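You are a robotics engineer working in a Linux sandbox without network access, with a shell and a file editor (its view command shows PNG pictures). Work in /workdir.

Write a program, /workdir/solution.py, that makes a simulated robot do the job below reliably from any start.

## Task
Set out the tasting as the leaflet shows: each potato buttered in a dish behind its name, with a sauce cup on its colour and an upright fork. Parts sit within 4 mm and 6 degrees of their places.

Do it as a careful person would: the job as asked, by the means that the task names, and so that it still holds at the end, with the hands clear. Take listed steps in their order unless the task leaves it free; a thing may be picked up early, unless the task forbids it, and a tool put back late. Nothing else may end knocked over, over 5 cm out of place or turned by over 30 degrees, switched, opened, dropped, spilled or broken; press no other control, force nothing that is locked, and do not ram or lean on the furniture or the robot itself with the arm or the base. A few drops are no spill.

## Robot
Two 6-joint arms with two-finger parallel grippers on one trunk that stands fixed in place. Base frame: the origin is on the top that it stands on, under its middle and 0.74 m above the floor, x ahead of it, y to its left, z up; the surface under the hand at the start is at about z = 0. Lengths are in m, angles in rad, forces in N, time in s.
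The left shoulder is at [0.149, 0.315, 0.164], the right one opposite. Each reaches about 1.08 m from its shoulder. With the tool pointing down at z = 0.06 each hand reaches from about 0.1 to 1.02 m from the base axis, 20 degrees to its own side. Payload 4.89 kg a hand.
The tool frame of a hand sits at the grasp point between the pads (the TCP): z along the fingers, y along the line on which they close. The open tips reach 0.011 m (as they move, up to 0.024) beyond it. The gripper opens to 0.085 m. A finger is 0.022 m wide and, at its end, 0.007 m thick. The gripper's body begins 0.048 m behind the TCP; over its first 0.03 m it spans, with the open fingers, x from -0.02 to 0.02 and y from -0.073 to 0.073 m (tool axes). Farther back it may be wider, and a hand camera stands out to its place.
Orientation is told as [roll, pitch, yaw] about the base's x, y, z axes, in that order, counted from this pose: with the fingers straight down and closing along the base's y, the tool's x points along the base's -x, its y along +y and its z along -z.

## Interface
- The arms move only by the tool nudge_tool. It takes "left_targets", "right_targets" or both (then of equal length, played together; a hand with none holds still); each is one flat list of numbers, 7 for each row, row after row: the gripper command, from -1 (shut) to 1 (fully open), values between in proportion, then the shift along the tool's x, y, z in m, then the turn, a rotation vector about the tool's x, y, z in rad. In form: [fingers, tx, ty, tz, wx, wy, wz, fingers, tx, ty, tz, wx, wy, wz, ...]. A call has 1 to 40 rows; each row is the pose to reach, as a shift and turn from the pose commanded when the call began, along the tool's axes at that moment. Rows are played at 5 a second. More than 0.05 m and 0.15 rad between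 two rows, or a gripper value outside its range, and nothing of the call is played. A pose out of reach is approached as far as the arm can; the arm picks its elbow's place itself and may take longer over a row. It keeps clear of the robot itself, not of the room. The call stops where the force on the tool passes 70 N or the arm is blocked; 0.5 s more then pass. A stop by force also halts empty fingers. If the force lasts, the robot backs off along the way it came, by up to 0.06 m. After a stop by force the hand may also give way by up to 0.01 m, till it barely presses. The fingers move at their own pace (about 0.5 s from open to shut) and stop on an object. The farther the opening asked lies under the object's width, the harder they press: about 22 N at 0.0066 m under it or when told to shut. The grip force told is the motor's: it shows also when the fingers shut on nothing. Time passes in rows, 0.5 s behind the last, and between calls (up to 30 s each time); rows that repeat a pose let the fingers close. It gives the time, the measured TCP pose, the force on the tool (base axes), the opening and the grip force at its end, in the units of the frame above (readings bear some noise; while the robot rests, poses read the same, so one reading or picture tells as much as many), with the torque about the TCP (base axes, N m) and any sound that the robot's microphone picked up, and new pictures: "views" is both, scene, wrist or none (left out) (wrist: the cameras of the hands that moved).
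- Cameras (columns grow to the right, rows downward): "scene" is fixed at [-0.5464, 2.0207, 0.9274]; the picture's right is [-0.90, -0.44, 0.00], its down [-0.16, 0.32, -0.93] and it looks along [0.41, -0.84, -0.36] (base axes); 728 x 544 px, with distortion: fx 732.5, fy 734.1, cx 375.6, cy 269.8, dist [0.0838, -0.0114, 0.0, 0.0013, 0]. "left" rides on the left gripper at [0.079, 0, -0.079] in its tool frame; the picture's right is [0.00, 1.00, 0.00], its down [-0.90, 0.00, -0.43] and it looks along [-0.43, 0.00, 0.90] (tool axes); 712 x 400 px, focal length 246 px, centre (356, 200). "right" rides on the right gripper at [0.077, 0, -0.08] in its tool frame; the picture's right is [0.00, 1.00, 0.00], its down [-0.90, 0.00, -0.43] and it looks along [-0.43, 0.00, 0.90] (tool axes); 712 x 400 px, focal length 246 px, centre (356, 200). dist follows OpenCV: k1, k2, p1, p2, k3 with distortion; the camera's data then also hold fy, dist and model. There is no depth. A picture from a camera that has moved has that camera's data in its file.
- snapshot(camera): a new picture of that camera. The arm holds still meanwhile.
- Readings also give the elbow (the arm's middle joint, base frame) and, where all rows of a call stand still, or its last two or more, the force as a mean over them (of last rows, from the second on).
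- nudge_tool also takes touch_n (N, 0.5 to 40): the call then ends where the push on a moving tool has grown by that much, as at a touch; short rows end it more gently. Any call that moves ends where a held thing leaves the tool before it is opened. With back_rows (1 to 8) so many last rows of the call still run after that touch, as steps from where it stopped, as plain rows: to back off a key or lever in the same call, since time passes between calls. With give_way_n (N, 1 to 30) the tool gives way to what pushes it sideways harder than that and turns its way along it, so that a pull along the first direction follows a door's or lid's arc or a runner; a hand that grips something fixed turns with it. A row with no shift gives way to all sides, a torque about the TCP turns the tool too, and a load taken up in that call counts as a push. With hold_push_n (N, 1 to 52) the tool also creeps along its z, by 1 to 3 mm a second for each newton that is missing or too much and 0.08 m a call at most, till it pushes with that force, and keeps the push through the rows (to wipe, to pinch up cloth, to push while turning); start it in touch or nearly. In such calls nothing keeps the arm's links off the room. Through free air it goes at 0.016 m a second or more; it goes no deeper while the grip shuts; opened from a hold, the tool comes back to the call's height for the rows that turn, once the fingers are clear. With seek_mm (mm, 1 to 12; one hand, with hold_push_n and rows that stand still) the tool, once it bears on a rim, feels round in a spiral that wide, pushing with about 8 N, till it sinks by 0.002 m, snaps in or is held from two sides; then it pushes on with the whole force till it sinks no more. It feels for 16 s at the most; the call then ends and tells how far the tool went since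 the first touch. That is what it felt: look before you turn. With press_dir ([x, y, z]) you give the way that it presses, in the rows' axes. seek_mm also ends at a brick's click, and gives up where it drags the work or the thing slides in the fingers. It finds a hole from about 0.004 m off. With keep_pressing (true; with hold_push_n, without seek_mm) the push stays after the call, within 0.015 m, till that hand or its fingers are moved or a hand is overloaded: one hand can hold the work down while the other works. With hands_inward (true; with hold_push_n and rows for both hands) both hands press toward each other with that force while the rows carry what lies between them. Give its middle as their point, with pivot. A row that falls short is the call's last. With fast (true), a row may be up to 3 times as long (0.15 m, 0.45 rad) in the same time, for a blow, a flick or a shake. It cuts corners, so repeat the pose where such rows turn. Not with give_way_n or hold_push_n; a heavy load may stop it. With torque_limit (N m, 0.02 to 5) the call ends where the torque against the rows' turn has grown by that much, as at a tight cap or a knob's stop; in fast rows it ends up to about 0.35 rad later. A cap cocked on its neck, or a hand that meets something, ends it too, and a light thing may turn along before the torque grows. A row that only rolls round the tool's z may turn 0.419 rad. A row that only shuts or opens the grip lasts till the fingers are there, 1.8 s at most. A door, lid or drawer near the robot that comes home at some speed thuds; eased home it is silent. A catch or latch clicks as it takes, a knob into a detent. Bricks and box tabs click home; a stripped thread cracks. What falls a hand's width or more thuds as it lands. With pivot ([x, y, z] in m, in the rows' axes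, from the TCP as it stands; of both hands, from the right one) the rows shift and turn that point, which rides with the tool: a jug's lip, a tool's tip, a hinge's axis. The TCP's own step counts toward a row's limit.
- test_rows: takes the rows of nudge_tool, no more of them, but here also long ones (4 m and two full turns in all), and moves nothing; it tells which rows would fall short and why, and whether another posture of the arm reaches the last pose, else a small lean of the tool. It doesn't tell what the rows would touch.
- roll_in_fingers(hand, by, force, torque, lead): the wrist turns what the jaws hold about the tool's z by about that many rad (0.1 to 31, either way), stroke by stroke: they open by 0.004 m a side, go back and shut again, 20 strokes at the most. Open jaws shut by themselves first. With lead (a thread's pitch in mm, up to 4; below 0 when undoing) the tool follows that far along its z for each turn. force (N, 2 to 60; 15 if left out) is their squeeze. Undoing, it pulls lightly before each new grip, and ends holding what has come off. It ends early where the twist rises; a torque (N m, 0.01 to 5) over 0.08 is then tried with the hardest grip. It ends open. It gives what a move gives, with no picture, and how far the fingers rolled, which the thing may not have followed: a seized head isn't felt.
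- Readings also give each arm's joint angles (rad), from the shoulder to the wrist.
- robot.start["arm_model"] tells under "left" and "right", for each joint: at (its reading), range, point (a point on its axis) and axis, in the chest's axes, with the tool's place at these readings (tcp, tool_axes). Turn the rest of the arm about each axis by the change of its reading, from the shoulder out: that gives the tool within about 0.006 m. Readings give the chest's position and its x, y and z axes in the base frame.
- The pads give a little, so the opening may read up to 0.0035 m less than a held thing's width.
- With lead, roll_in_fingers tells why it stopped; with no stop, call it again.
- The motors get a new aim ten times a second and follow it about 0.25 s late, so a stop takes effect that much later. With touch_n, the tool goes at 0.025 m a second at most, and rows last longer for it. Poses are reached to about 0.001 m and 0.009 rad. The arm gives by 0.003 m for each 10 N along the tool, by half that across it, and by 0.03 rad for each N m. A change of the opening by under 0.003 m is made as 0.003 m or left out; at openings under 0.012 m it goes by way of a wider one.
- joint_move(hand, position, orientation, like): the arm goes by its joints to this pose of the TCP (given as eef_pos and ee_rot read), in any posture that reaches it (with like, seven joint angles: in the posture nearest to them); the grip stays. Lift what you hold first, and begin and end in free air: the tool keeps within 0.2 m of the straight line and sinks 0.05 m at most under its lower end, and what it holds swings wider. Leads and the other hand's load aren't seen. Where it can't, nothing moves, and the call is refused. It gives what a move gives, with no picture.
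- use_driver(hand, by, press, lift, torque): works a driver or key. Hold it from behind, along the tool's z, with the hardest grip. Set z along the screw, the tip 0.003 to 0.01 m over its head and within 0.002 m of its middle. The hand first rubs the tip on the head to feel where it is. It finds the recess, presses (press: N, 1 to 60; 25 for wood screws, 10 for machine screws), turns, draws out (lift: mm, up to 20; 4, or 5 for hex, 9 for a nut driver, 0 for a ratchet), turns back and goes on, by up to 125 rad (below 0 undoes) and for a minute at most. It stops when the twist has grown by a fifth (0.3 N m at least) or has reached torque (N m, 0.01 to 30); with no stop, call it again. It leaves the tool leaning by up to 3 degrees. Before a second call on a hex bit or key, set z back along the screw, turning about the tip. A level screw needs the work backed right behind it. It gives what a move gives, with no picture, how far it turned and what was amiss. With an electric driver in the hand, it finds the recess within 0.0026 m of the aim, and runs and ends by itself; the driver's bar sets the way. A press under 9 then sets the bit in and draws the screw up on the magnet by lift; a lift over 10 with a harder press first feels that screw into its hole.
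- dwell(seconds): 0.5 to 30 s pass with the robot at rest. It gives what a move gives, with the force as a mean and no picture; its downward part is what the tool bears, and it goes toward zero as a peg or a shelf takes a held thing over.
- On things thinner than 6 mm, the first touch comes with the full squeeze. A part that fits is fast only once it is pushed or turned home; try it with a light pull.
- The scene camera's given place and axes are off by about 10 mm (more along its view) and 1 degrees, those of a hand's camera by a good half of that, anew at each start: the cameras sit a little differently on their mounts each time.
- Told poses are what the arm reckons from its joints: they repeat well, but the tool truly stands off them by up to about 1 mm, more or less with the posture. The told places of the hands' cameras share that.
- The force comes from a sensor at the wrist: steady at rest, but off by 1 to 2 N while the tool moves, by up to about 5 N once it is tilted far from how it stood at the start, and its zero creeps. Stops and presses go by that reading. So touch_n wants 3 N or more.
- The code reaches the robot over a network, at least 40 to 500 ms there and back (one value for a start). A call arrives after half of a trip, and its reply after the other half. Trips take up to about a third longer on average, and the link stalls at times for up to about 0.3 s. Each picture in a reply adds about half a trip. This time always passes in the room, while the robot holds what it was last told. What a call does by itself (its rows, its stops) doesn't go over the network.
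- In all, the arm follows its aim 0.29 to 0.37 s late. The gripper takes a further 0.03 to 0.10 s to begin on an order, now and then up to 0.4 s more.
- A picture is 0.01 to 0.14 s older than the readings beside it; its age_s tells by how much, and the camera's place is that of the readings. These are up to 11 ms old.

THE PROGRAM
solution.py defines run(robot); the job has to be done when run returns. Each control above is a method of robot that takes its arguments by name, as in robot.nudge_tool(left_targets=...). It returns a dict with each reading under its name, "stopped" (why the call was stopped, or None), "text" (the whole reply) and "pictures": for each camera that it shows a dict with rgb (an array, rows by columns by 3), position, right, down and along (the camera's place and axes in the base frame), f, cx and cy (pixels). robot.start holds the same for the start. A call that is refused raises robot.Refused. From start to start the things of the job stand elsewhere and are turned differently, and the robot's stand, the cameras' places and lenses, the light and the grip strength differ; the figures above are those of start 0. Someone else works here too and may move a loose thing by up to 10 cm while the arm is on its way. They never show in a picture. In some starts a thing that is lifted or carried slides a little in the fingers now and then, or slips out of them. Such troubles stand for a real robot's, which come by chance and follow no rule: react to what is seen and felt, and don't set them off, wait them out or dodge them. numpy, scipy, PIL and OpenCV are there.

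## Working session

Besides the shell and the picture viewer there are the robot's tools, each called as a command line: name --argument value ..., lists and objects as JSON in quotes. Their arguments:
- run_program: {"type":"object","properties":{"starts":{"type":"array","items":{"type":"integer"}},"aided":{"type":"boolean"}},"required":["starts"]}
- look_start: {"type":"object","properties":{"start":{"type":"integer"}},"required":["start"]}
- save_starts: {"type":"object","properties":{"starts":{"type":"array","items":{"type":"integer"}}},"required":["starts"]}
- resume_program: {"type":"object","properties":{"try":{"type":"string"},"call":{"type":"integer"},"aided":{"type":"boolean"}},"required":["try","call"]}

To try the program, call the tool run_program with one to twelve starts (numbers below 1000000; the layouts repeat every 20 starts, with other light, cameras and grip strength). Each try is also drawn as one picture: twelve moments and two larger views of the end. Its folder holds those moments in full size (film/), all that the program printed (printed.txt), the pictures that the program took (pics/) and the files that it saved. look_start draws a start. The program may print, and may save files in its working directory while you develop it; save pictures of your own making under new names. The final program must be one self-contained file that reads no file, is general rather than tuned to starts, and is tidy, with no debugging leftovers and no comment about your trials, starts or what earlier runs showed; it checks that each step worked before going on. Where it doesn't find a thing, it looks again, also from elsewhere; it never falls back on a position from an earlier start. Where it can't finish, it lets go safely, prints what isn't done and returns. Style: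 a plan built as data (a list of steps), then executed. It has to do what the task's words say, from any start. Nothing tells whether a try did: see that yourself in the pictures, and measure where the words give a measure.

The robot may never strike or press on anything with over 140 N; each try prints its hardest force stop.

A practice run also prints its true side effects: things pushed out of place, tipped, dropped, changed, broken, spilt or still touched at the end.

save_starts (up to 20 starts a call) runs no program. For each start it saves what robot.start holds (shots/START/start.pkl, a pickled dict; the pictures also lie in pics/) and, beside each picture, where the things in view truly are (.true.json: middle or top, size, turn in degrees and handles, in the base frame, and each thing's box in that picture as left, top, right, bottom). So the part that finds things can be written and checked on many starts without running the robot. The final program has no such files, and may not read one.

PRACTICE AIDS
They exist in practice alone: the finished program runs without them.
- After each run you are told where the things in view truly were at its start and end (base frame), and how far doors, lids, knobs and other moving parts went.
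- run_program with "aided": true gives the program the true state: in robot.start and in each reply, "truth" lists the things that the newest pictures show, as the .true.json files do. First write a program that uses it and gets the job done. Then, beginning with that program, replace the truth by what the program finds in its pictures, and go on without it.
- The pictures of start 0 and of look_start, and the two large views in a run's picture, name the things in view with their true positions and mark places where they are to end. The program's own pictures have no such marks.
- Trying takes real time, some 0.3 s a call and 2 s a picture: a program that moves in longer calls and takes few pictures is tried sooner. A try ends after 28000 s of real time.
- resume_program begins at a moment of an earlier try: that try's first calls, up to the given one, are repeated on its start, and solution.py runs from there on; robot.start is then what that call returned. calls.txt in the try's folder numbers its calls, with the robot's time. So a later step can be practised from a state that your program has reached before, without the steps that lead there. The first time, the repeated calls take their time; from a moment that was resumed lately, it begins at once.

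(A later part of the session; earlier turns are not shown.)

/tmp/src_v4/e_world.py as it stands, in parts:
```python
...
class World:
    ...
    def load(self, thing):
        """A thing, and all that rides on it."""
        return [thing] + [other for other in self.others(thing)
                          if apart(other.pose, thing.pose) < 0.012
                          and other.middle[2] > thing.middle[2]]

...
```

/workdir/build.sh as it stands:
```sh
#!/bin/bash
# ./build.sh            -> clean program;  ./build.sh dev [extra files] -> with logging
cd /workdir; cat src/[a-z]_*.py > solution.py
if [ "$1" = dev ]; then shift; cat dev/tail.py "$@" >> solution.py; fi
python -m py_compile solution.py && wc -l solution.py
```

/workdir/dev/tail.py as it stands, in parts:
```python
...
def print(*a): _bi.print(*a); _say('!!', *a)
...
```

```bash
cd /workdir; cat src/f_grasps.py src/g_job.py src/h_plan.py; cat dev/x5.py
```

```text
# ---------------------------------------------------------------------------- grasps

SLOPES = np.arange(-0.45, 1.4, 0.15)
RELEASE = 0.006
# How much wider than the thing the fingers open, how far they keep off others, and the cost.
LEEWAYS = ((0.016, 0.004, 0.0), (0.009, 0.002, 0.2), (0.005, 0.001, 0.6), (0.004, -0.001, 3.0))
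# The fingertips on either side of a fork's tines.
HEAD_THICKNESS, HEAD_OPENING = 0.002, 0.02
HEAD_HOLD = tool_pose((0, 0, 0.079), np.pi / 2, 0.3) @ frame((0, 0, -tip_length(HEAD_THICKNESS)))


@dataclass
class Grasp:
    cost: float
    hold: np.ndarray    # the tool in the thing's frame
    goal: np.ndarray    # the thing in the board's frame, once it is put down
    final: bool         # the goal is its seat
    width: float
    opening: float      # of the fingers on their way down
    margin: float       # that they keep from other things

    def resembles(self, other):
        return (self.opening == other.opening and abs(self.hold[:3, 1] @ other.hold[:3, 1]) > 0.8
                and apart(self.hold, other.hold) < 0.02)


def headroom(kind):
    """From how far above its grasp the hand comes down to such a thing."""
    return np.clip(kind.bulk.high[2], 0.06, 0.09)


def bite(room, tilt):
    """How far the pads may reach past their contact, with so much room under it."""
    return min(0.019, (room - PAD_HALF_WIDTH * abs(np.sin(tilt))) / max(np.cos(tilt), 0.1))


def pinches(kind):
    """Where the pads may close on a thing of this kind, with the width there and a cost."""
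    places = [(frame((0, 0, kind.grip_z)), kind.width, 0.0)]
    if kind.other_pinch:
        places.append((*kind.other_pinch, 1.0))
    sides = spins(24 if kind is FORK else kind.symmetry)
    return [(side @ place, width, cost) for place, width, cost in places for side in sides]


def grasps(thing, goals, final):
    """The ways to take a thing so that it can be put down in one of these poses, best first."""
    kind = thing.kind
    best_heading, best_slope = kind.hold if final else Kind.hold
    floor = kind.seat_z + kind.free_z if final else PAN_FLOOR + 0.003
    found = []
    for (place, width, pinch_cost), slope, goal in itertools.product(pinches(kind), SLOPES, goals):
        tilt = slope - slope_of(thing.pose @ place @ tool_pose((0, 0, 0)))
        hold = place @ tool_pose((0, 0, 0), 0, tilt)
        pick, put = thing.pose @ hold, goal @ hold
        if abs(pick[2, 1]) > 0.65 or not -0.55 < slope_of(put) < 1.4:
            continue
        depth = min(bite(pick[2, 3] - thing.points[:, 2].min() - 0.002, slope),
                    bite(put[2, 3] - floor, slope_of(put)))
        hold = hold @ frame((0, 0, depth - tip_length(width)))
        cost = (pinch_cost + abs(slope_of(put) - best_slope)
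                + 3 * abs(abs(pick[2, 1]) - abs(hold[2, 1])) + 200 * max(0.0, 0.002 - depth)
                + 0.4 * abs(wrapped(heading_of(put) - best_heading))
                + 0.3 * abs(wrapped(heading_of(pick) - best_heading)))
        found += [Grasp(cost + extra, hold, goal, final, width, min(width + slack, WIDE_OPEN),
                        margin) for slack, margin, extra in LEEWAYS]
    return sorted(found, key=lambda grasp: grasp.cost + sum(map(grasp.resembles, thing.blocked)))


# ---------------------------------------------------------------------------- the work

TRIES = 6
MOST_STOPOVERS = 2
HOVER = 0.026
CARRY_Z = 0.048
# How a thing may shift and turn in the tool's axes as the pads take it, and if it slides.
CENTRING = (0.0002, 0.0005, 0.0002, 0.002, 0.002, 0.01)
SLIDING = (0.003, 0.0005, 0.003, 0.005, 0.1, 0.01)
HOLE_SEARCH = [(0, 0, 0), *ring(0.0025, 0.002, 0, count=6), *box((-0.005, 0.005), [0], [0])]
PARKING = {"left": tool_pose((0.36, 0.68, 0.28)), "right": tool_pose((0.42, -0.44, 0.28))}
FIRST_LOOKS = [gaze((0.33, y, BOARD_TOP), 0, 0.3, 0.3) for y in (0.0, 0.12, -0.12, 0.24)]
CALIBRATION_GAZES = ((0, -0.2, 0.24), (1.57, 0.3, 0.26), (0, 0.3, 0.2), (-1.57, 0.3, 0.26))


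class Cook:
    def __init__(self, robot, seats):
        self.arms = {side: Arm(robot, side) for side in PARKING}
        self.world = World(seats)

    # ------------------------------------------------------------------------ getting about

    def way_to(self, arm, pose):
        """A way over all that stands about and round the robot itself; None if there is none."""
        hand = hand_points(max(arm.asked, arm.opening))
        hub = np.array([0.4, 0.25 * arm.base[1], 0])
        detour = [shifted(end, hub - end[:3, 3] * (1, 1, 0)) for end in (arm.tool, pose)]
        for via in ([], detour[:1], detour):
            way = self.world.route(arm.unwound([arm.tool, *via, pose]), hand)
            if arm.reaches(*way):
                return way
        return None

    def travel(self, arm, pose, opening=WIDE_OPEN):
        arm.asked = opening
        way = self.way_to(arm, pose)
        if way is None:
            raise Trouble(f"the {arm.side} arm finds no way")
        arm.move(*way)

    def park(self, arm):
        if apart(arm.tool, PARKING[arm.side]) > 0.02:
            self.travel(arm, PARKING[arm.side])

    def use(self, side):
        """This side's arm, once the other is out of its way."""
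        for arm in self.arms.values():
            if arm.side != side:
                self.park(arm)
        return self.arms[side]

    def sides_for(self, point):
        """Both sides, the handier one for this point first."""
        return sorted(self.arms, key=lambda side: abs(self.arms[side].base[1] - point[1])
                      + 2 * abs(self.arms[side].tool[1, 3] - point[1]))

    def clear_hands(self):
        for arm in self.arms.values():
            self.park(arm)

    # ------------------------------------------------------------------------ looking

    def views_from(self, arm, poses):
        """Yields a picture from each of these poses that the arm can get to."""
        for pose in poses:
            way = self.way_to(arm, pose)
            if way:
                arm.move(*way)
                yield arm.look()

    def sight_board(self, arm, poses):
        """Yields each picture from these poses that shows the board, with the board in it."""
        for view in self.views_from(arm, poses):
            board = spot_board(view, view.free())
            if board is not None:
                yield view, board

    def find_board(self, arm):
        for sighting in self.sight_board(arm, FIRST_LOOKS):
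            return sighting
        raise Trouble("the board was not found")

    def calibrate_camera(self, side):
        world, arm = self.world, self.use(side)
        first = self.find_board(arm)
        middle = np.r_[first[1][:2, 3], BOARD_TOP]
        more = list(self.sight_board(arm, [gaze(middle, *how) for how in CALIBRATION_GAZES]))
        if len(more) < 3:
            raise Trouble("the board showed in too few pictures")
        views, boards = zip(first, *more)
        board = calibrate(views, boards)
        if min(board_agreement(view, board, view.free()) or 0 for view in views) < SURE:
            raise Trouble("the pictures of the board do not agree")
        arm.camera.white = white_of(views)
        if world.board is not None and same_place(board, world.board):
            arm.correct(world.board @ inverse(board))
        else:
            world.move_board(board)

    def look_round(self, arm, place):
        """Pictures of a place from three sides."""
        tilt = np.clip(0.3 + 3.5 * (0.33 - place[0]), -0.3, 1.0)
        return list(self.views_from(arm, [
            gaze((place[0], place[1] + aside, 0.02), 0, tilt + more_tilt, 0.26)
            for aside, more_tilt in ((-0.07, 0), (0, 0.3), (0.07, 0))]))

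    def survey(self, wanted, place):
        """Notes what there is round a place."""
        arm = self.use(self.sides_for(place)[0])
        arm.asked = WIDE_OPEN
        views = self.look_round(arm, place)
        if views:
            self.world.recognise(wanted, views, place)
            self.world.find_rack()

    def find(self, things, near):
        """Looks round near a point, then all over the table, till these things are found."""
        world = self.world
        elsewhere = apply(world.board, box((-0.1, 0.07), (-0.4, -0.2, 0, 0.2, 0.4), [0]))
        for place in [near, *sorted(elsewhere, key=lambda p: np.linalg.norm(p - near))]:
            self.survey(things, place)
            if not any(thing.lost for thing in things):
                return
        raise Hopeless("not found: " + ", ".join(str(thing) for thing in things if thing.lost))

    def find_again(self, thing):
        """Finds a lost thing, and takes a closer look at one that may have rolled."""
        self.find([thing], self.world.board[:3, 3] if thing.pose is None else thing.middle)
        if thing.kind.rolls:
            arm = self.use(self.sides_for(thing.middle)[0])
            self.world.check_lean(thing, self.look_round(arm, thing.middle))

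    def survey_pan(self, beside, kinds):
        world = self.world
        things = [thing for thing in world.things if thing.kind in kinds]
        self.find(things, np.r_[world.board[:2, 3] + (-0.02, beside), 0])
        world.pan_spots += [thing.pose[:3, 3] for thing in things if thing.kind in (DISH, POTATO)]

    # ------------------------------------------------------------------------ handling

    def part_for(self, seat):
        """The thing that belongs in a seat: of like ones, the nearest to the board."""
        world = self.world
        for thing in world.things:
            if thing.seat == seat:
                return thing
        spare = [thing for thing in world.things if thing.seat is None
                 and (thing.kind, thing.colour) == (seat.kind, seat.colour)]
        thing = min(spare, key=lambda t: np.inf if t.lost else apart(t.pose, world.board))
        thing.seat = seat
        return thing

    def workable(self, thing, options):
        """Yields those of these grasps that keep off all else, each with an arm that reaches."""
        world, kind, load = self.world, thing.kind, self.world.load(thing)

        def clear(arm, grasp):
            pick, put = thing.pose @ grasp.hold, world.board @ grasp.goal @ grasp.hold
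            wide, released = grasp.opening + 2 * grasp.margin, grasp.width + RELEASE
            return (arm.suits(pick) and arm.suits(put)
                    and kind.bulk.distance(apply(grasp.hold, HAND_BACK)) > 0.004
                    and world.gap(apply(pick, hand_points(wide)), load) > 0
                    and world.gap(apply(put, hand_points(released)), load) > 0)

        for side in self.sides_for(thing.middle):
            for grasp in itertools.islice(filter(partial(clear, self.arms[side]), options), 40):
                arm = self.use(side)
                pick, put = thing.pose @ grasp.hold, world.board @ grasp.goal @ grasp.hold
                way = self.way_to(arm, raised(pick, headroom(kind)))
                if way and arm.reaches(*way, pick, *self.way_with(arm, thing, grasp), put,
                                       raised(put, headroom(kind))):
                    yield arm, grasp

    def choose_grasp(self, thing):
        """An arm and a grasp that take a thing to its seat, or else to a stopover."""
        seats = [thing.seat.pose(frame()) @ spin for spin in spins(thing.kind.symmetry)]
        plans = [(seats, True)] + [(goals, False) for goals in self.world.stopovers(thing)]
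        for plan in plans:
            for choice in self.workable(thing, grasps(thing, *plan)):
                return choice
        raise Trouble(f"there is no way to take {thing}")

    def approach(self, arm, thing, grasp, neighbours):
        """Brings the open fingers above a thing, and looks whether all is as it was."""
        world = self.world
        self.travel(arm, raised(thing.pose @ grasp.hold, headroom(thing.kind)), grasp.opening)
        view = arm.look()
        if not world.track(thing, [view]):
            raise Trouble(f"{thing} is not where it was")
        if world.review(neighbours, [view]):
            raise Trouble(f"something near {thing} is not where it was")

    def take(self, arm, thing, grasp):
        """Brings the fingers down round a thing, centres them on it and closes them."""
        if arm.feel_to(thing.pose @ grasp.hold, 0.016, 4) > 0.004:
            thing.blocked.append(grasp)
            raise Trouble(f"the hand met something on its way down to {thing}")
        if not self.world.track(thing, [arm.look()]):
            raise Trouble(f"{thing} is not between the fingers")
        arm.move(thing.pose @ grasp.hold, speed=0.02)
        (arm.pinch if thing.kind.soft else arm.clamp)(grasp.width)
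        if not arm.holds(grasp.width):
            raise Trouble(f"the fingers got no hold of {thing}")

    def way_with(self, arm, thing, grasp):
        """The hand's way up with a thing and along its lane to just above its goal."""
        world, kind, goal = self.world, thing.kind, grasp.goal
        from_y = np.clip(apply(inverse(world.board), thing.middle)[1], -0.19, 0.19)
        lane = [shifted(attitude_of(goal), (kind.lane_x, y, CARRY_Z)) for y in (from_y, goal[1, 3])
                if grasp.final and abs(from_y - goal[1, 3]) > 0.04]
        stations = [raised(thing.pose @ grasp.hold, max(CARRY_Z - thing.points[:, 2].min(), 0.02))]
        stations += [world.board @ pose @ grasp.hold for pose in (*lane, raised(goal, HOVER))]
        carried = apply(inverse(grasp.hold), kind.bulk.points)
        points = np.vstack([hand_points(grasp.width), carried])
        return stations[:1] + world.route(arm.unwound(stations), points, world.load(thing))

    def carry(self, arm, thing, grasp):
        """Takes a held thing to just above its goal; tells whether it got there."""
        lift, *way = self.way_with(arm, thing, grasp)
        arrived = arm.advance(lift, speed=0.03) and arm.advance(*way, speed=0.12)
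        self.follow_hand(arm, thing, grasp)
        return arrived

    def follow_hand(self, arm, thing, grasp):
        """Notes where the hand has taken a thing, and makes sure that it still holds it."""
        self.world.move(thing, arm.tool @ inverse(grasp.hold))
        if not arm.holds(grasp.width):
            raise Trouble(f"{thing} slipped out of the fingers")

    def check_hold(self, thing, grasp, view):
        """Notes how a thing sits in the fingers: only centred by them, unless seen to have slid."""
        def fitted(guess, spreads):
            return self.world.refined(thing, guess, [(view, view.free())], spreads, view.tool)

        def extent(pose):
            pixels = view.project(apply(pose, thing.kind.bulk.points))
            return np.r_[pixels.min(0), pixels.max(0)]

        score, pose = fitted(thing.pose, CENTRING)
        slides = [fitted(raised(shifted(thing.pose, view.tool[:3, 0] * along), up), SLIDING)
                  for along in (0, -0.004, 0.004) for up in (0, -0.004, -0.008)]
        slid_score, slid = max(
            slides, key=lambda item: item[0] - 15 * np.linalg.norm((item[1] - pose)[:3, 3]))
        if (slid_score > score + 0.15 and abs(extent(slid) - extent(pose)).max() > 3.5
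                and slid[2, 3] < pose[2, 3] + 0.003):
            score, pose = slid_score, slid
        if score > SURE + 0.1:
            thing.pose, grasp.hold = pose, inverse(pose) @ view.tool

    def lower(self, arm, thing, grasp):
        """Lets a held thing down; a fork feels about for its hole. Tells whether it went in."""
        put = raised(self.world.board @ grasp.goal @ grasp.hold, 0.0004)
        if not (thing.kind is FORK and grasp.final):
            arm.move(raised(put, 0.014), speed=0.04)
            arm.feel_to(put, 0.005, 3)
            return True
        for offset in apply(upright(0, 0, 0, heading_of(put)), HOLE_SEARCH):
            arm.move(raised(arm.tool, 0.005), raised(shifted(put, offset), HOVER), speed=0.04)
            if arm.feel_to(shifted(put, offset), 0.005, 8) < 0.012 or not arm.holds(grasp.width):
                return True
        return False

    def deliver(self, arm, thing, grasp):
        """Brings a held thing to its goal, looking for the board again if it seems moved."""
        world = self.world
        for doubting in (True, True, False):
            if self.carry(arm, thing, grasp):
                view = arm.look()
                if thing.kind is not FORK:
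                    self.check_hold(thing, grasp, view)
                moved = doubting and world.marks_in_place([view]) is False
                if not moved and self.lower(arm, thing, grasp):
                    return
                world.follow_board(self.look_round(arm, world.board[:3, 3]))
                self.follow_hand(arm, thing, grasp)
        self.carry(arm, thing, grasp)
        arm.feel_to(raised(arm.tool, -thing.points[:, 2].min()), 0.005, 3)
        raise Trouble(f"{thing} did not go into its place and was put down")

    def let_go(self, arm, thing, grasp):
        if arm.opening < grasp.width + RELEASE / 2:
            arm.set_fingers(grasp.width + RELEASE)
        arm.move(raised(arm.tool, headroom(thing.kind)), speed=0.08)

    def square(self, arm, place):
        """Turns the fork in this place to face the names, by closing the pads on its flat head."""
        for askew in (0, -0.7, 0.7):
            hold = place @ upright(0, 0, 0, askew) @ HEAD_HOLD
            self.travel(arm, raised(hold, 0.04), HEAD_OPENING)
            if arm.feel_to(hold, 0.016, 4) < 0.004:
                arm.clamp(HEAD_THICKNESS)
            flat = arm.opening < HEAD_THICKNESS + 0.001
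            squared = flat and arm.advance(place @ HEAD_HOLD)
            arm.set_fingers(HEAD_OPENING)
            arm.move(raised(arm.tool, 0.04), speed=0.08)
            if squared:
                return
        raise Trouble("a fork could not be turned to face the names")

    def transfer(self, thing, neighbours):
        """Takes a thing from where it is to its seat, or to a stopover on the way."""
        world = self.world
        arm, grasp = self.choose_grasp(thing)
        self.approach(arm, thing, grasp, neighbours)
        if world.seated(thing):
            return
        thing.placed = False
        try:
            self.take(arm, thing, grasp)
            self.deliver(arm, thing, grasp)
        finally:
            self.let_go(arm, thing, grasp)
        goal = world.board @ grasp.goal
        world.move(thing, goal)
        if thing.kind is FORK and grasp.final:
            self.square(arm, place=thing.seat.pose(world.board))
        if not world.track(thing, [arm.look()]) or thing.miss(goal) > NEAT:
            raise Trouble(f"{thing} is not seen where it was put")

    def set_out(self, seat):
        """Fills a seat, and first the one under it if need be."""
        world = self.world
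        if seat.support:
            self.set_out(seat.support)
        thing = self.part_for(seat)
        neighbours = []
        if thing.lost:
            self.find_again(thing)
        else:
            neighbours = [other for other in world.others(thing)
                          if other.seat is None and apart(other.pose, thing.pose) < 0.15]
        try:
            for _ in range(1 + MOST_STOPOVERS):
                if not world.seated(thing):
                    self.transfer(thing, neighbours)
        except Trouble:
            thing.lost = True
            raise
        thing.placed = world.seated(thing)
        if not thing.placed:
            raise Trouble(f"{thing} is not in its place yet")

    def inspect(self):
        """Looks the whole board over, so that what is out of place is known."""
        for x in (0.08, -0.02):
            self.survey([], apply(self.world.board, (x, 0, 0)))


# ---------------------------------------------------------------------------- the plan


@dataclass(frozen=True)
class Step:
    title: str
    action: object
    arguments: tuple = ()
    vital: bool = False     # nothing more can be set out without it


# The leaflet's order. Each row is filled so that little is carried over what is in place.
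LEFTWARD, RIGHTWARD = (3, 2, 1, 0), (0, 1, 2, 3)
ROWS = ((DISH, LEFTWARD), (POTATO, RIGHTWARD), (BUTTER, RIGHTWARD), (CUP, LEFTWARD),
        (FORK, LEFTWARD))
SEATS = [Seat(kind, column) for kind, columns in ROWS for column in columns]

PLAN = [
    Step("calibrating the right camera", Cook.calibrate_camera, ("right",), vital=True),
    Step("surveying the right pan", Cook.survey_pan, (-0.37, (POTATO, BUTTER, FORK))),
    Step("calibrating the left camera", Cook.calibrate_camera, ("left",), vital=True),
    Step("surveying the left pan", Cook.survey_pan, (0.35, (DISH, CUP))),
    *[Step(f"setting out {seat}", Cook.set_out, (seat,)) for seat in SEATS],
    Step("checking the board", Cook.inspect),
    *[Step(f"putting right {seat}", Cook.set_out, (seat,)) for seat in SEATS],
]
ENDING = Step("clearing the hands", Cook.clear_hands)


def perform(cook, step):
    """Tries a step till it works; tells whether it did."""
    for _ in range(TRIES):
        try:
            step.action(cook, *step.arguments)
            return True
        except Trouble as trouble:
            print(f"{step.title}: {trouble}")
            if isinstance(trouble, Hopeless):
                break
    return False


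def run(robot):
    cook = Cook(robot, SEATS)
    for step in PLAN:
        if not perform(cook, step) and step.vital:
            break
    undone = [str(seat) for seat in SEATS if not cook.world.filled(seat)]
    if not perform(cook, ENDING):
        undone.append(ENDING.title)
    print("Not done: " + "; ".join(undone) if undone else "The tasting is set out.")

# dev hook: forks only, put in askew
PLAN[:] = [s for s in PLAN if 'right camera' in s.title or 'right pan' in s.title or 'setting out the fork' in s.title or 'checking' in s.title]
_lower = Cook.lower
def _askew(self, arm, thing, grasp):
    a = (0.0, 0.2, -0.5, 0.0)[thing.seat.column]
    grasp.goal = grasp.goal @ upright(0, 0, 0, a)
    return _lower(self, arm, thing, grasp)
Cook.lower = _askew
```

```bash
cd /workdir; grep -n "==\|!!" runs/026_start18/out.txt | head -40; sed -n '/setting out the fork at PURPLE/,/setting out the fork at RED/p' runs/026_start18/out.txt | cut -c1-190 | head -75
```

```text
1:== calibrating the right camera
14:== surveying the right pan
39:== setting out the fork at PURPLE
70:== setting out the fork at GOLD
153:!! setting out the fork at GOLD: the brown fork is not in its place yet
232:!! setting out the fork at GOLD: the brown fork is not in its place yet
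311:!! setting out the fork at GOLD: the brown fork is not in its place yet
390:!! setting out the fork at GOLD: the brown fork is not in its place yet
421:!! setting out the fork at GOLD: the brown fork is not where it was
433:== setting out the fork at RED
515:!! setting out the fork at RED: the brown fork is not in its place yet
594:!! setting out the fork at RED: the brown fork is not in its place yet
673:!! setting out the fork at RED: the brown fork is not in its place yet
756:!! setting out the fork at RED: the brown fork is not in its place yet
835:!! setting out the fork at RED: the brown fork is not in its place yet
924:!! setting out the fork at RED: the brown fork is not in its place yet
925:== setting out the fork at RUSSET
961:== checking the board
984:== clearing the hands
986:!! Not done: the dish at PURPLE; the dish at GOLD; the dish at RED; the dish at RUSSET; the potato at RUSSET; the potato at RED; the potato at GOLD; the potato at PURPLE; the butter cube at RUSSET; the butter cube at RED; the butter cube at GOLD; the butter cube at PURPLE; the sauce cup at PURPLE; the sauce cup at GOLD; the sauce cup at RED; the sauce cup at RUSSET; the fork at RED
== setting out the fork at PURPLE
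  grasp right cost 0.01 tilt 0.75 side 90 goal 0 w 0.0120 open 0.0280 0.1s
   #30 t48.5 r n16 [ 221.  -152.3  146.8] [0.001, 0.754, 1.536] ask 28.0 op 27.9/0.0 F[-0.4, 0.4, -1.7] 
  view 8
  track the brown fork ok [0.63, 0.63] moved [-0.1  0.9  0. ]  | err [-0.7  0.8  0.5] -0.1 tilt 0
  track the red potato ok [0.94, 0.94] moved [-0.3  0.7  0. ]  | err [-1.   0.9  0.7] 0.0 tilt 0
  track the purple potato ok [0.91, 0.91] moved [-0.5  1.   0. ]  
  track the brown fork ok [0.57, 0.57] moved [-0.   1.4  0. ]  | err [-0.2  1.3  0.5] -0.1 tilt 0
  track the brown fork ok [0.73, 0.73] moved [-0.1  1.   0. ]  | err [-0.9  0.9  0.5] -0.1 tilt 0
   #32 t56.0 r n30 [ 220.4 -150.6   56.5] [0.002, 0.752, 1.536] ask 28.0 op 27.9/0.1 F[-0.1, 0.0, -2.0] 
  view 9
  track the brown fork ok [0.55, 0.55] moved [-0.1 -0.2  0. ]  | err [-0.8  0.6  0.5] -0.1 tilt 0
   #34 t57.8 r n2 [ 219.9 -151.3   56.5] [0.002, 0.74, 1.536] ask 28.0 op 27.9/0.0 F[0.0, 0.5, -1.8] 
   #35 t59.1 r n1 [ 220.4 -152.    56.5] [0.002, 0.74, 1.536] ask 15.0 op 15.1/0.0 F[0.3, 0.3, -2.4] 
   #36 t60.9 r n1 [ 220.  -151.5   56.8] [0.002, 0.74, 1.528] ask 6.0 op 12.0/22.5 F[-0.7, 0.1, -1.7] 
   #37 t63.5 r n8 [ 220.8 -151.3   95.7] [0.0, 0.753, 1.536] ask 6.0 op 12.0/22.5 F[-0.3, -0.1, -2.6] 
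   #38 t68.2 r n19 [420.8   1.4  82.4] [0.004, 0.751, 1.581] ask 6.0 op 12.0/22.5 F[0.0, 0.6, -1.9] 
  view 10
   #40 t70.2 r n3 [421.1   0.4  83.3] [-0.005, 0.756, 1.585] ask 6.0 op 12.0/22.1 F[-0.5, 0.2, -1.9] 
   #41 t76.7 r n28 [421.6   0.7  56.5] [-0.006, 0.744, 1.576] ask 6.0 op 12.0/21.9 F[0.0, 0.2, -2.0] 
   #42 t78.0 r n1 [421.4   0.5  56.6] [-0.006, 0.744, 1.576] ask 18.0 op 17.6/0.1 F[0.4, -0.1, -2.3] 
   #43 t80.2 r n7 [421.4   0.7 146.9] [-0.006, 0.744, 1.576] ask 18.0 op 17.6/0.0 F[-0.2, -0.1, -2.5] 
   #45 t82.9 r n7 [421.3  -0.4 150.2] [0.002, 0.302, 1.58] ask 20.0 op 20.8/0.0 F[0.0, 0.4, -1.0] 
   #46 t86.6 r n14 [420.7  -0.8 110. ] [0.002, 0.304, 1.58] ask 20.0 op 20.8/0.1 F[-0.5, 0.1, -0.4] 
   #47 t87.9 r n1 [420.7  -0.9 110. ] [0.002, 0.304, 1.58] ask 5.0 op 5.3/0.0 F[-0.6, -0.1, -0.4] 
   #48 t89.1 r n1 [421.   -0.7 110. ] [0.002, 0.304, 1.58] ask 0.0 op 2.3/30.9 F[-0.2, 0.9, -0.5] 
   #49 t90.4 r n2 [420.9  -0.6 110.4] [-0.002, 0.299, 1.578] ask 0.0 op 2.3/30.6 F[0.4, -2.2, -0.7] 
   #50 t91.6 r n1 [420.9   0.  110.8] [0.005, 0.293, 1.58] ask 20.0 op 19.9/0.1 F[-0.1, 0.4, -0.6] 
   #51 t93.3 r n4 [420.6  -0.1 150.5] [0.005, 0.293, 1.58] ask 20.0 op 19.9/0.0 F[-0.3, 0.4, -0.8] 
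  view 11
  track the brown fork ok [0.72, 0.72] moved [-0.5 -0.   0. ] SEAT 0.5mm 0.0deg | err [-0.3 -0.5  0.5] 0.5 tilt 0
== setting out the fork at GOLD
  grasp right cost 0.01 tilt 0.75 side 90 goal 0 w 0.0120 open 0.0280 0.1s
   #56 t98.2 r n11 [ 218.6 -194.   145.7] [-0.005, 0.752, 1.529] ask 28.0 op 27.9/0.0 F[0.2, 0.4, -1.9] 
  view 12
  track the brown fork ok [0.46, 0.46] moved [-0.9 -0.   0. ]  | err [-1.1  1.3  0.5] -0.1 tilt 0
  track the purple potato ok [0.93, 0.93] moved [-0.1  0.   0. ]  
  track the yellow butter cube ok [0.77, 0.77] moved [-0.4  0.9  0. ]  | err [-0.1  0.6 -0.6] 1.1 tilt 0
  track the brown fork ok [0.52, 0.52] moved [-0.5  1.4  0. ]  | err [-0.4  2.3  0.5] -0.1 tilt 0
  track the brown fork ok [0.86, 0.86] moved [-0.1  1.   0. ]  | err [ -1.5 -42.9   0.5] -0.1 tilt 0
   #58 t105.5 r n29 [ 217.7 -194.6   57.2] [-0.005, 0.752, 1.529] ask 28.0 op 27.9/0.0 F[-0.2, 0.2, -1.9] 
  view 13
  track the brown fork ok [0.54, 0.54] moved [ 0.1 -0.4  0. ]  | err [-1.   0.9  0.5] -0.1 tilt 0
   #60 t107.3 r n2 [ 218.5 -195.6   56.3] [0.005, 0.745, 1.536] ask 28.0 op 27.9/0.0 F[-0.2, 0.4, -2.2] 
   #61 t108.6 r n1 [ 218.5 -195.6   56.3] [0.003, 0.745, 1.536] ask 15.0 op 14.7/0.1 F[-0.1, 0.4, -2.2] 
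   #62 t110.5 r n1 [ 218.5 -195.6   56.3] [0.003, 0.745, 1.536] ask 6.0 op 12.0/22.1 F[0.1, 0.1, -2.0] 
   #63 t113.1 r n8 [ 218.8 -195.1   96.5] [0.002, 0.756, 1.534] ask 6.0 op 12.0/22.3 F[-0.3, 0.1, -2.4] 
   #64 t118.7 r n24 [420.1  84.8  83.7] [0.002, 0.742, 1.583] ask 6.0 op 12.0/23.4 F[-0.4, 0.4, -2.3] 
  view 14
   #66 t121.2 r n6 [423.7  83.6  82.4] [-0.005, 0.758, 1.075] ask 6.0 op 12.0/22.5 F[0.8, 0.6, -1.6] 
   #67 t127.5 r n27 [424.6  83.7  57.7] [0.002, 0.748, 1.08] ask 6.0 op 12.0/22.2 F[1.0, 1.1, -1.7] 
   #68 t128.8 r n1 [424.6  83.7  57.7] [0.002, 0.747, 1.08] ask 18.0 op 17.6/0.1 F[0.9, 0.4, -1.7] 
   #69 t131.0 r n7 [424.4  83.7 147.2] [0.002, 0.747, 1.08] ask 18.0 op 17.6/0.0 F[1.1, 0.6, -2.1] 
   #71 t133.9 r n9 [420.1  83.7 151. ] [-0.001, 0.298, 1.583] ask 20.0 op 20.8/0.1 F[-0.5, 0.5, -1.0] 
   #72 t137.6 r n14 [420.3  83.8 109.9] [-0.001, 0.3, 1.583] ask 20.0 op 20.8/0.1 F[-0.1, 0.5, -0.5] 
   #73 t138.9 r n1 [420.3  83.8 110. ] [-0.001, 0.3, 1.583] ask 5.0 op 5.3/0.0 F[-0.3, 0.8, -0.4] 
   #74 t140.2 r n1 [420.3  83.8 109.9] [-0.001, 0.3, 1.583] ask 0.0 op 2.3/31.1 F[-0.3, 0.5, -0.3] 
   #75 t141.4 r n2 [420.4  83.8 109.9] [-0.002, 0.3, 1.574] ask 0.0 op 2.3/30.9 F[-0.1, 0.7, -0.2] 
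   #76 t142.7 r n1 [420.4  83.8 109.9] [-0.002, 0.3, 1.574] ask 20.0 op 19.9/0.0 F[-0.3, 0.7, -0.1] 
   #77 t144.3 r n4 [420.5  83.7 150.2] [-0.002, 0.3, 1.574] ask 20.0 op 19.9/0.2 F[-0.1, 0.8, -1.0] 
  view 15
  track the brown fork ok [0.57, 0.57] moved [-0.4  0.2  0. ] SEAT 0.5mm 28.6deg | err [-1.  -0.3  0.5] -28.1 tilt 0
  grasp right cost 0.22 tilt 0.75 side 120 goal 0 w 0.0120 open 0.0280 0.1s
   #82 t148.3 r n7 [420.   84.8 146.1] [-0.002, 0.752, 1.604] ask 28.0 op 27.9/0.1 F[-0.2, 0.3, -2.1] 
  view 16
  track the brown fork ok [0.36, 0.36] moved [ 0.1 -1.3  0. ] SEAT 1.1mm 28.6deg | err [-0.9 -1.5  0.5] -28.1 tilt 0
   #84 t155.8 r n30 [419.   83.7  56.4] [-0.002, 0.751, 1.604] ask 28.0 op 27.9/0.1 F[-0.6, 0.7, -1.3] 
  view 17
  track the brown fork ok [0.49, 0.49] moved [-0.1  1.6  0. ] SEAT 0.6mm 28.6deg | err [-1.   0.   0.5] -28.1 tilt 0
   #86 t157.8 r n2 [420.1  84.5  56.4] [0.005, 0.745, 1.61] ask 28.0 op 27.9/0.0 F[-0.4, -0.3, -1.8] 
   #87 t159.1 r n1 [420.1  84.4  56.3] [0.007, 0.745, 1.6] ask 15.0 op 14.7/0.0 F[-0.6, 0.6, -1.9] 
   #88 t160.3 r n1 [420.4  84.5  56.4] [0.003, 0.745, 1.6] ask 6.0 op 12.0/24.9 F[-0.6, 0.2, -1.9] 
   #89 t162.8 r n8 [419.4  85.   97. ] [0.004, 0.755, 1.609] ask 6.0 op 12.0/25.2 F[-0.3, -0.3, -2.9] 
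   #90 t165.1 r n7 [416.7  83.5  82.1] [-0.005, 0.747, 2.098] ask 6.0 op 12.0/25.2 F[-1.4, -0.4, -1.9] 
  view 18
```

```bash
cd /workdir/dev; python - <<'E'
import pickle,numpy as np
for run in ('026_start18','026_start109'):
    V=pickle.load(open(f'../runs/{run}/views.pkl','rb'))
    last=None
    for n,v in enumerate(V):
        for x in v['truth'] or []:
            if 'board' in x['name']:
                c=(tuple(x['centre']),x['yaw'])
                if c!=last: print(run,n,v['call'],c); last=c
E
cd ..; grep -h "^   #" runs/026_start18/out.txt | python -c "
import sys,re,ast
import numpy as np
for l in sys.stdin:
    f=ast.literal_eval(re.search(r'F(\[[^\]]*\])',l).group(1))
    if np.hypot(f[0],f[1])>3 or abs(f[2])>4 or len(l.strip().split(']')[-1])>2: print(l[:200].rstrip())
" | head -50
```

```text
026_start18 0 5 ((0.324, 0.118, 0.012), -90.0)
026_start18 22 117 ((0.323, 0.118, 0.012), -90.0)
026_start18 34 195 ((0.323, 0.117, 0.012), -90.0)
026_start18 74 443 ((0.322, 0.117, 0.012), -90.0)
026_start18 118 733 ((0.321, 0.117, 0.012), -90.0)
026_start109 0 5 ((0.346, -0.024, 0.012), -87.0)
   #705 t1253.1 r n27 [417.5 168.1  70.2] [0.002, 0.749, 1.775] ask 6.0 op 12.0/24.6 F[-1.5, 0.8, -2.3] stopped in row 16 (right hand): the force on the tool changed by as much as was asked; the comma
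   #707 t1258.7 r n28 [417.6 171.4  72.7] [0.002, 0.747, 1.784] ask 6.0 op 12.0/25.3 F[-1.5, 1.2, -0.7] stopped in row 16 (right hand): the force on the tool changed by as much as was asked; the comma
   #735 t1311.8 r n28 [417.3 168.5  58. ] [0.005, 0.751, 1.783] ask 6.0 op 12.0/24.3 F[-5.6, 0.7, 0.3]
   #761 t1358.4 r n28 [417.3 168.4  57.1] [0.002, 0.743, 1.784] ask 6.0 op 12.0/24.3 F[-3.6, 2.2, 0.2]
   #769 t1372.0 r n2 [419.8 167.4 109.9] [0.005, 0.299, 1.578] ask 0.0 op 2.3/31.3 F[-1.8, 2.5, -0.3]
   #787 t1403.7 r n28 [417.4 168.8  56.8] [0.011, 0.751, 1.782] ask 6.0 op 12.0/25.0 F[-5.8, 1.1, 0.4]
   #813 t1447.1 r n28 [417.6 168.5  71.5] [-0.004, 0.745, 1.782] ask 6.0 op 12.0/24.0 F[-1.5, 1.0, -1.0] stopped in row 16 (right hand): the force on the tool changed by as much as was asked; the comm
   #815 t1452.5 r n28 [417.8 171.6  72.5] [0.0, 0.757, 1.775] ask 6.0 op 12.0/24.5 F[-1.0, 1.6, -1.2] stopped in row 15 (right hand): the force on the tool changed by as much as was asked; the command
   #817 t1458.1 r n27 [416.7 168.9  70.6] [-0.007, 0.753, 1.78] ask 6.0 op 12.0/24.8 F[-1.0, 1.2, -2.5] stopped in row 17 (right hand): the force on the tool changed by as much as was asked; the comma
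   #827 t1479.8 r n2 [419.1 167.3 110.6] [0.002, 0.298, 1.583] ask 0.0 op 2.3/31.4 F[-2.3, 2.8, -0.4]
   #840 t1498.6 r n1 [415.4 167.7  56.3] [-0.005, 0.747, 1.778] ask 6.0 op 12.0/24.5 F[1.7, 3.1, -1.8]
   #845 t1509.4 r n28 [417.  168.4  70.1] [-0.004, 0.751, 1.775] ask 6.0 op 12.0/24.8 F[-0.8, 1.7, -1.1] stopped in row 17 (right hand): the force on the tool changed by as much as was asked; the comm
   #847 t1515.0 r n28 [418.3 170.4  72.1] [0.002, 0.743, 1.789] ask 6.0 op 12.0/24.8 F[-0.8, 1.3, -0.4] stopped in row 16 (right hand): the force on the tool changed by as much as was asked; the comma
   #875 t1568.3 r n28 [417.2 168.3  57.4] [0.005, 0.747, 1.785] ask 6.0 op 12.0/24.4 F[-5.9, 0.3, 0.7]
   #903 t1619.8 r n28 [418.3 250.7  71.9] [-0.002, 0.602, 1.579] ask 6.0 op 12.0/22.5 F[-1.0, 0.9, -0.8] stopped in row 16 (right hand): the force on the tool changed by as much as was asked; the comm
   #905 t1625.5 r n28 [419.3 254.2  73.5] [0.005, 0.595, 1.583] ask 6.0 op 12.0/22.4 F[0.0, 1.9, -0.8] stopped in row 17 (right hand): the force on the tool changed by as much as was asked; the comman
   #907 t1631.0 r n27 [417.4 251.1  71.7] [-0.002, 0.603, 1.58] ask 6.0 op 12.0/22.0 F[0.1, 0.7, -0.9] stopped in row 17 (right hand): the force on the tool changed by as much as was asked; the comman
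```

```bash
cd /workdir; ./build.sh dev
```

```text
1747 solution.py
```

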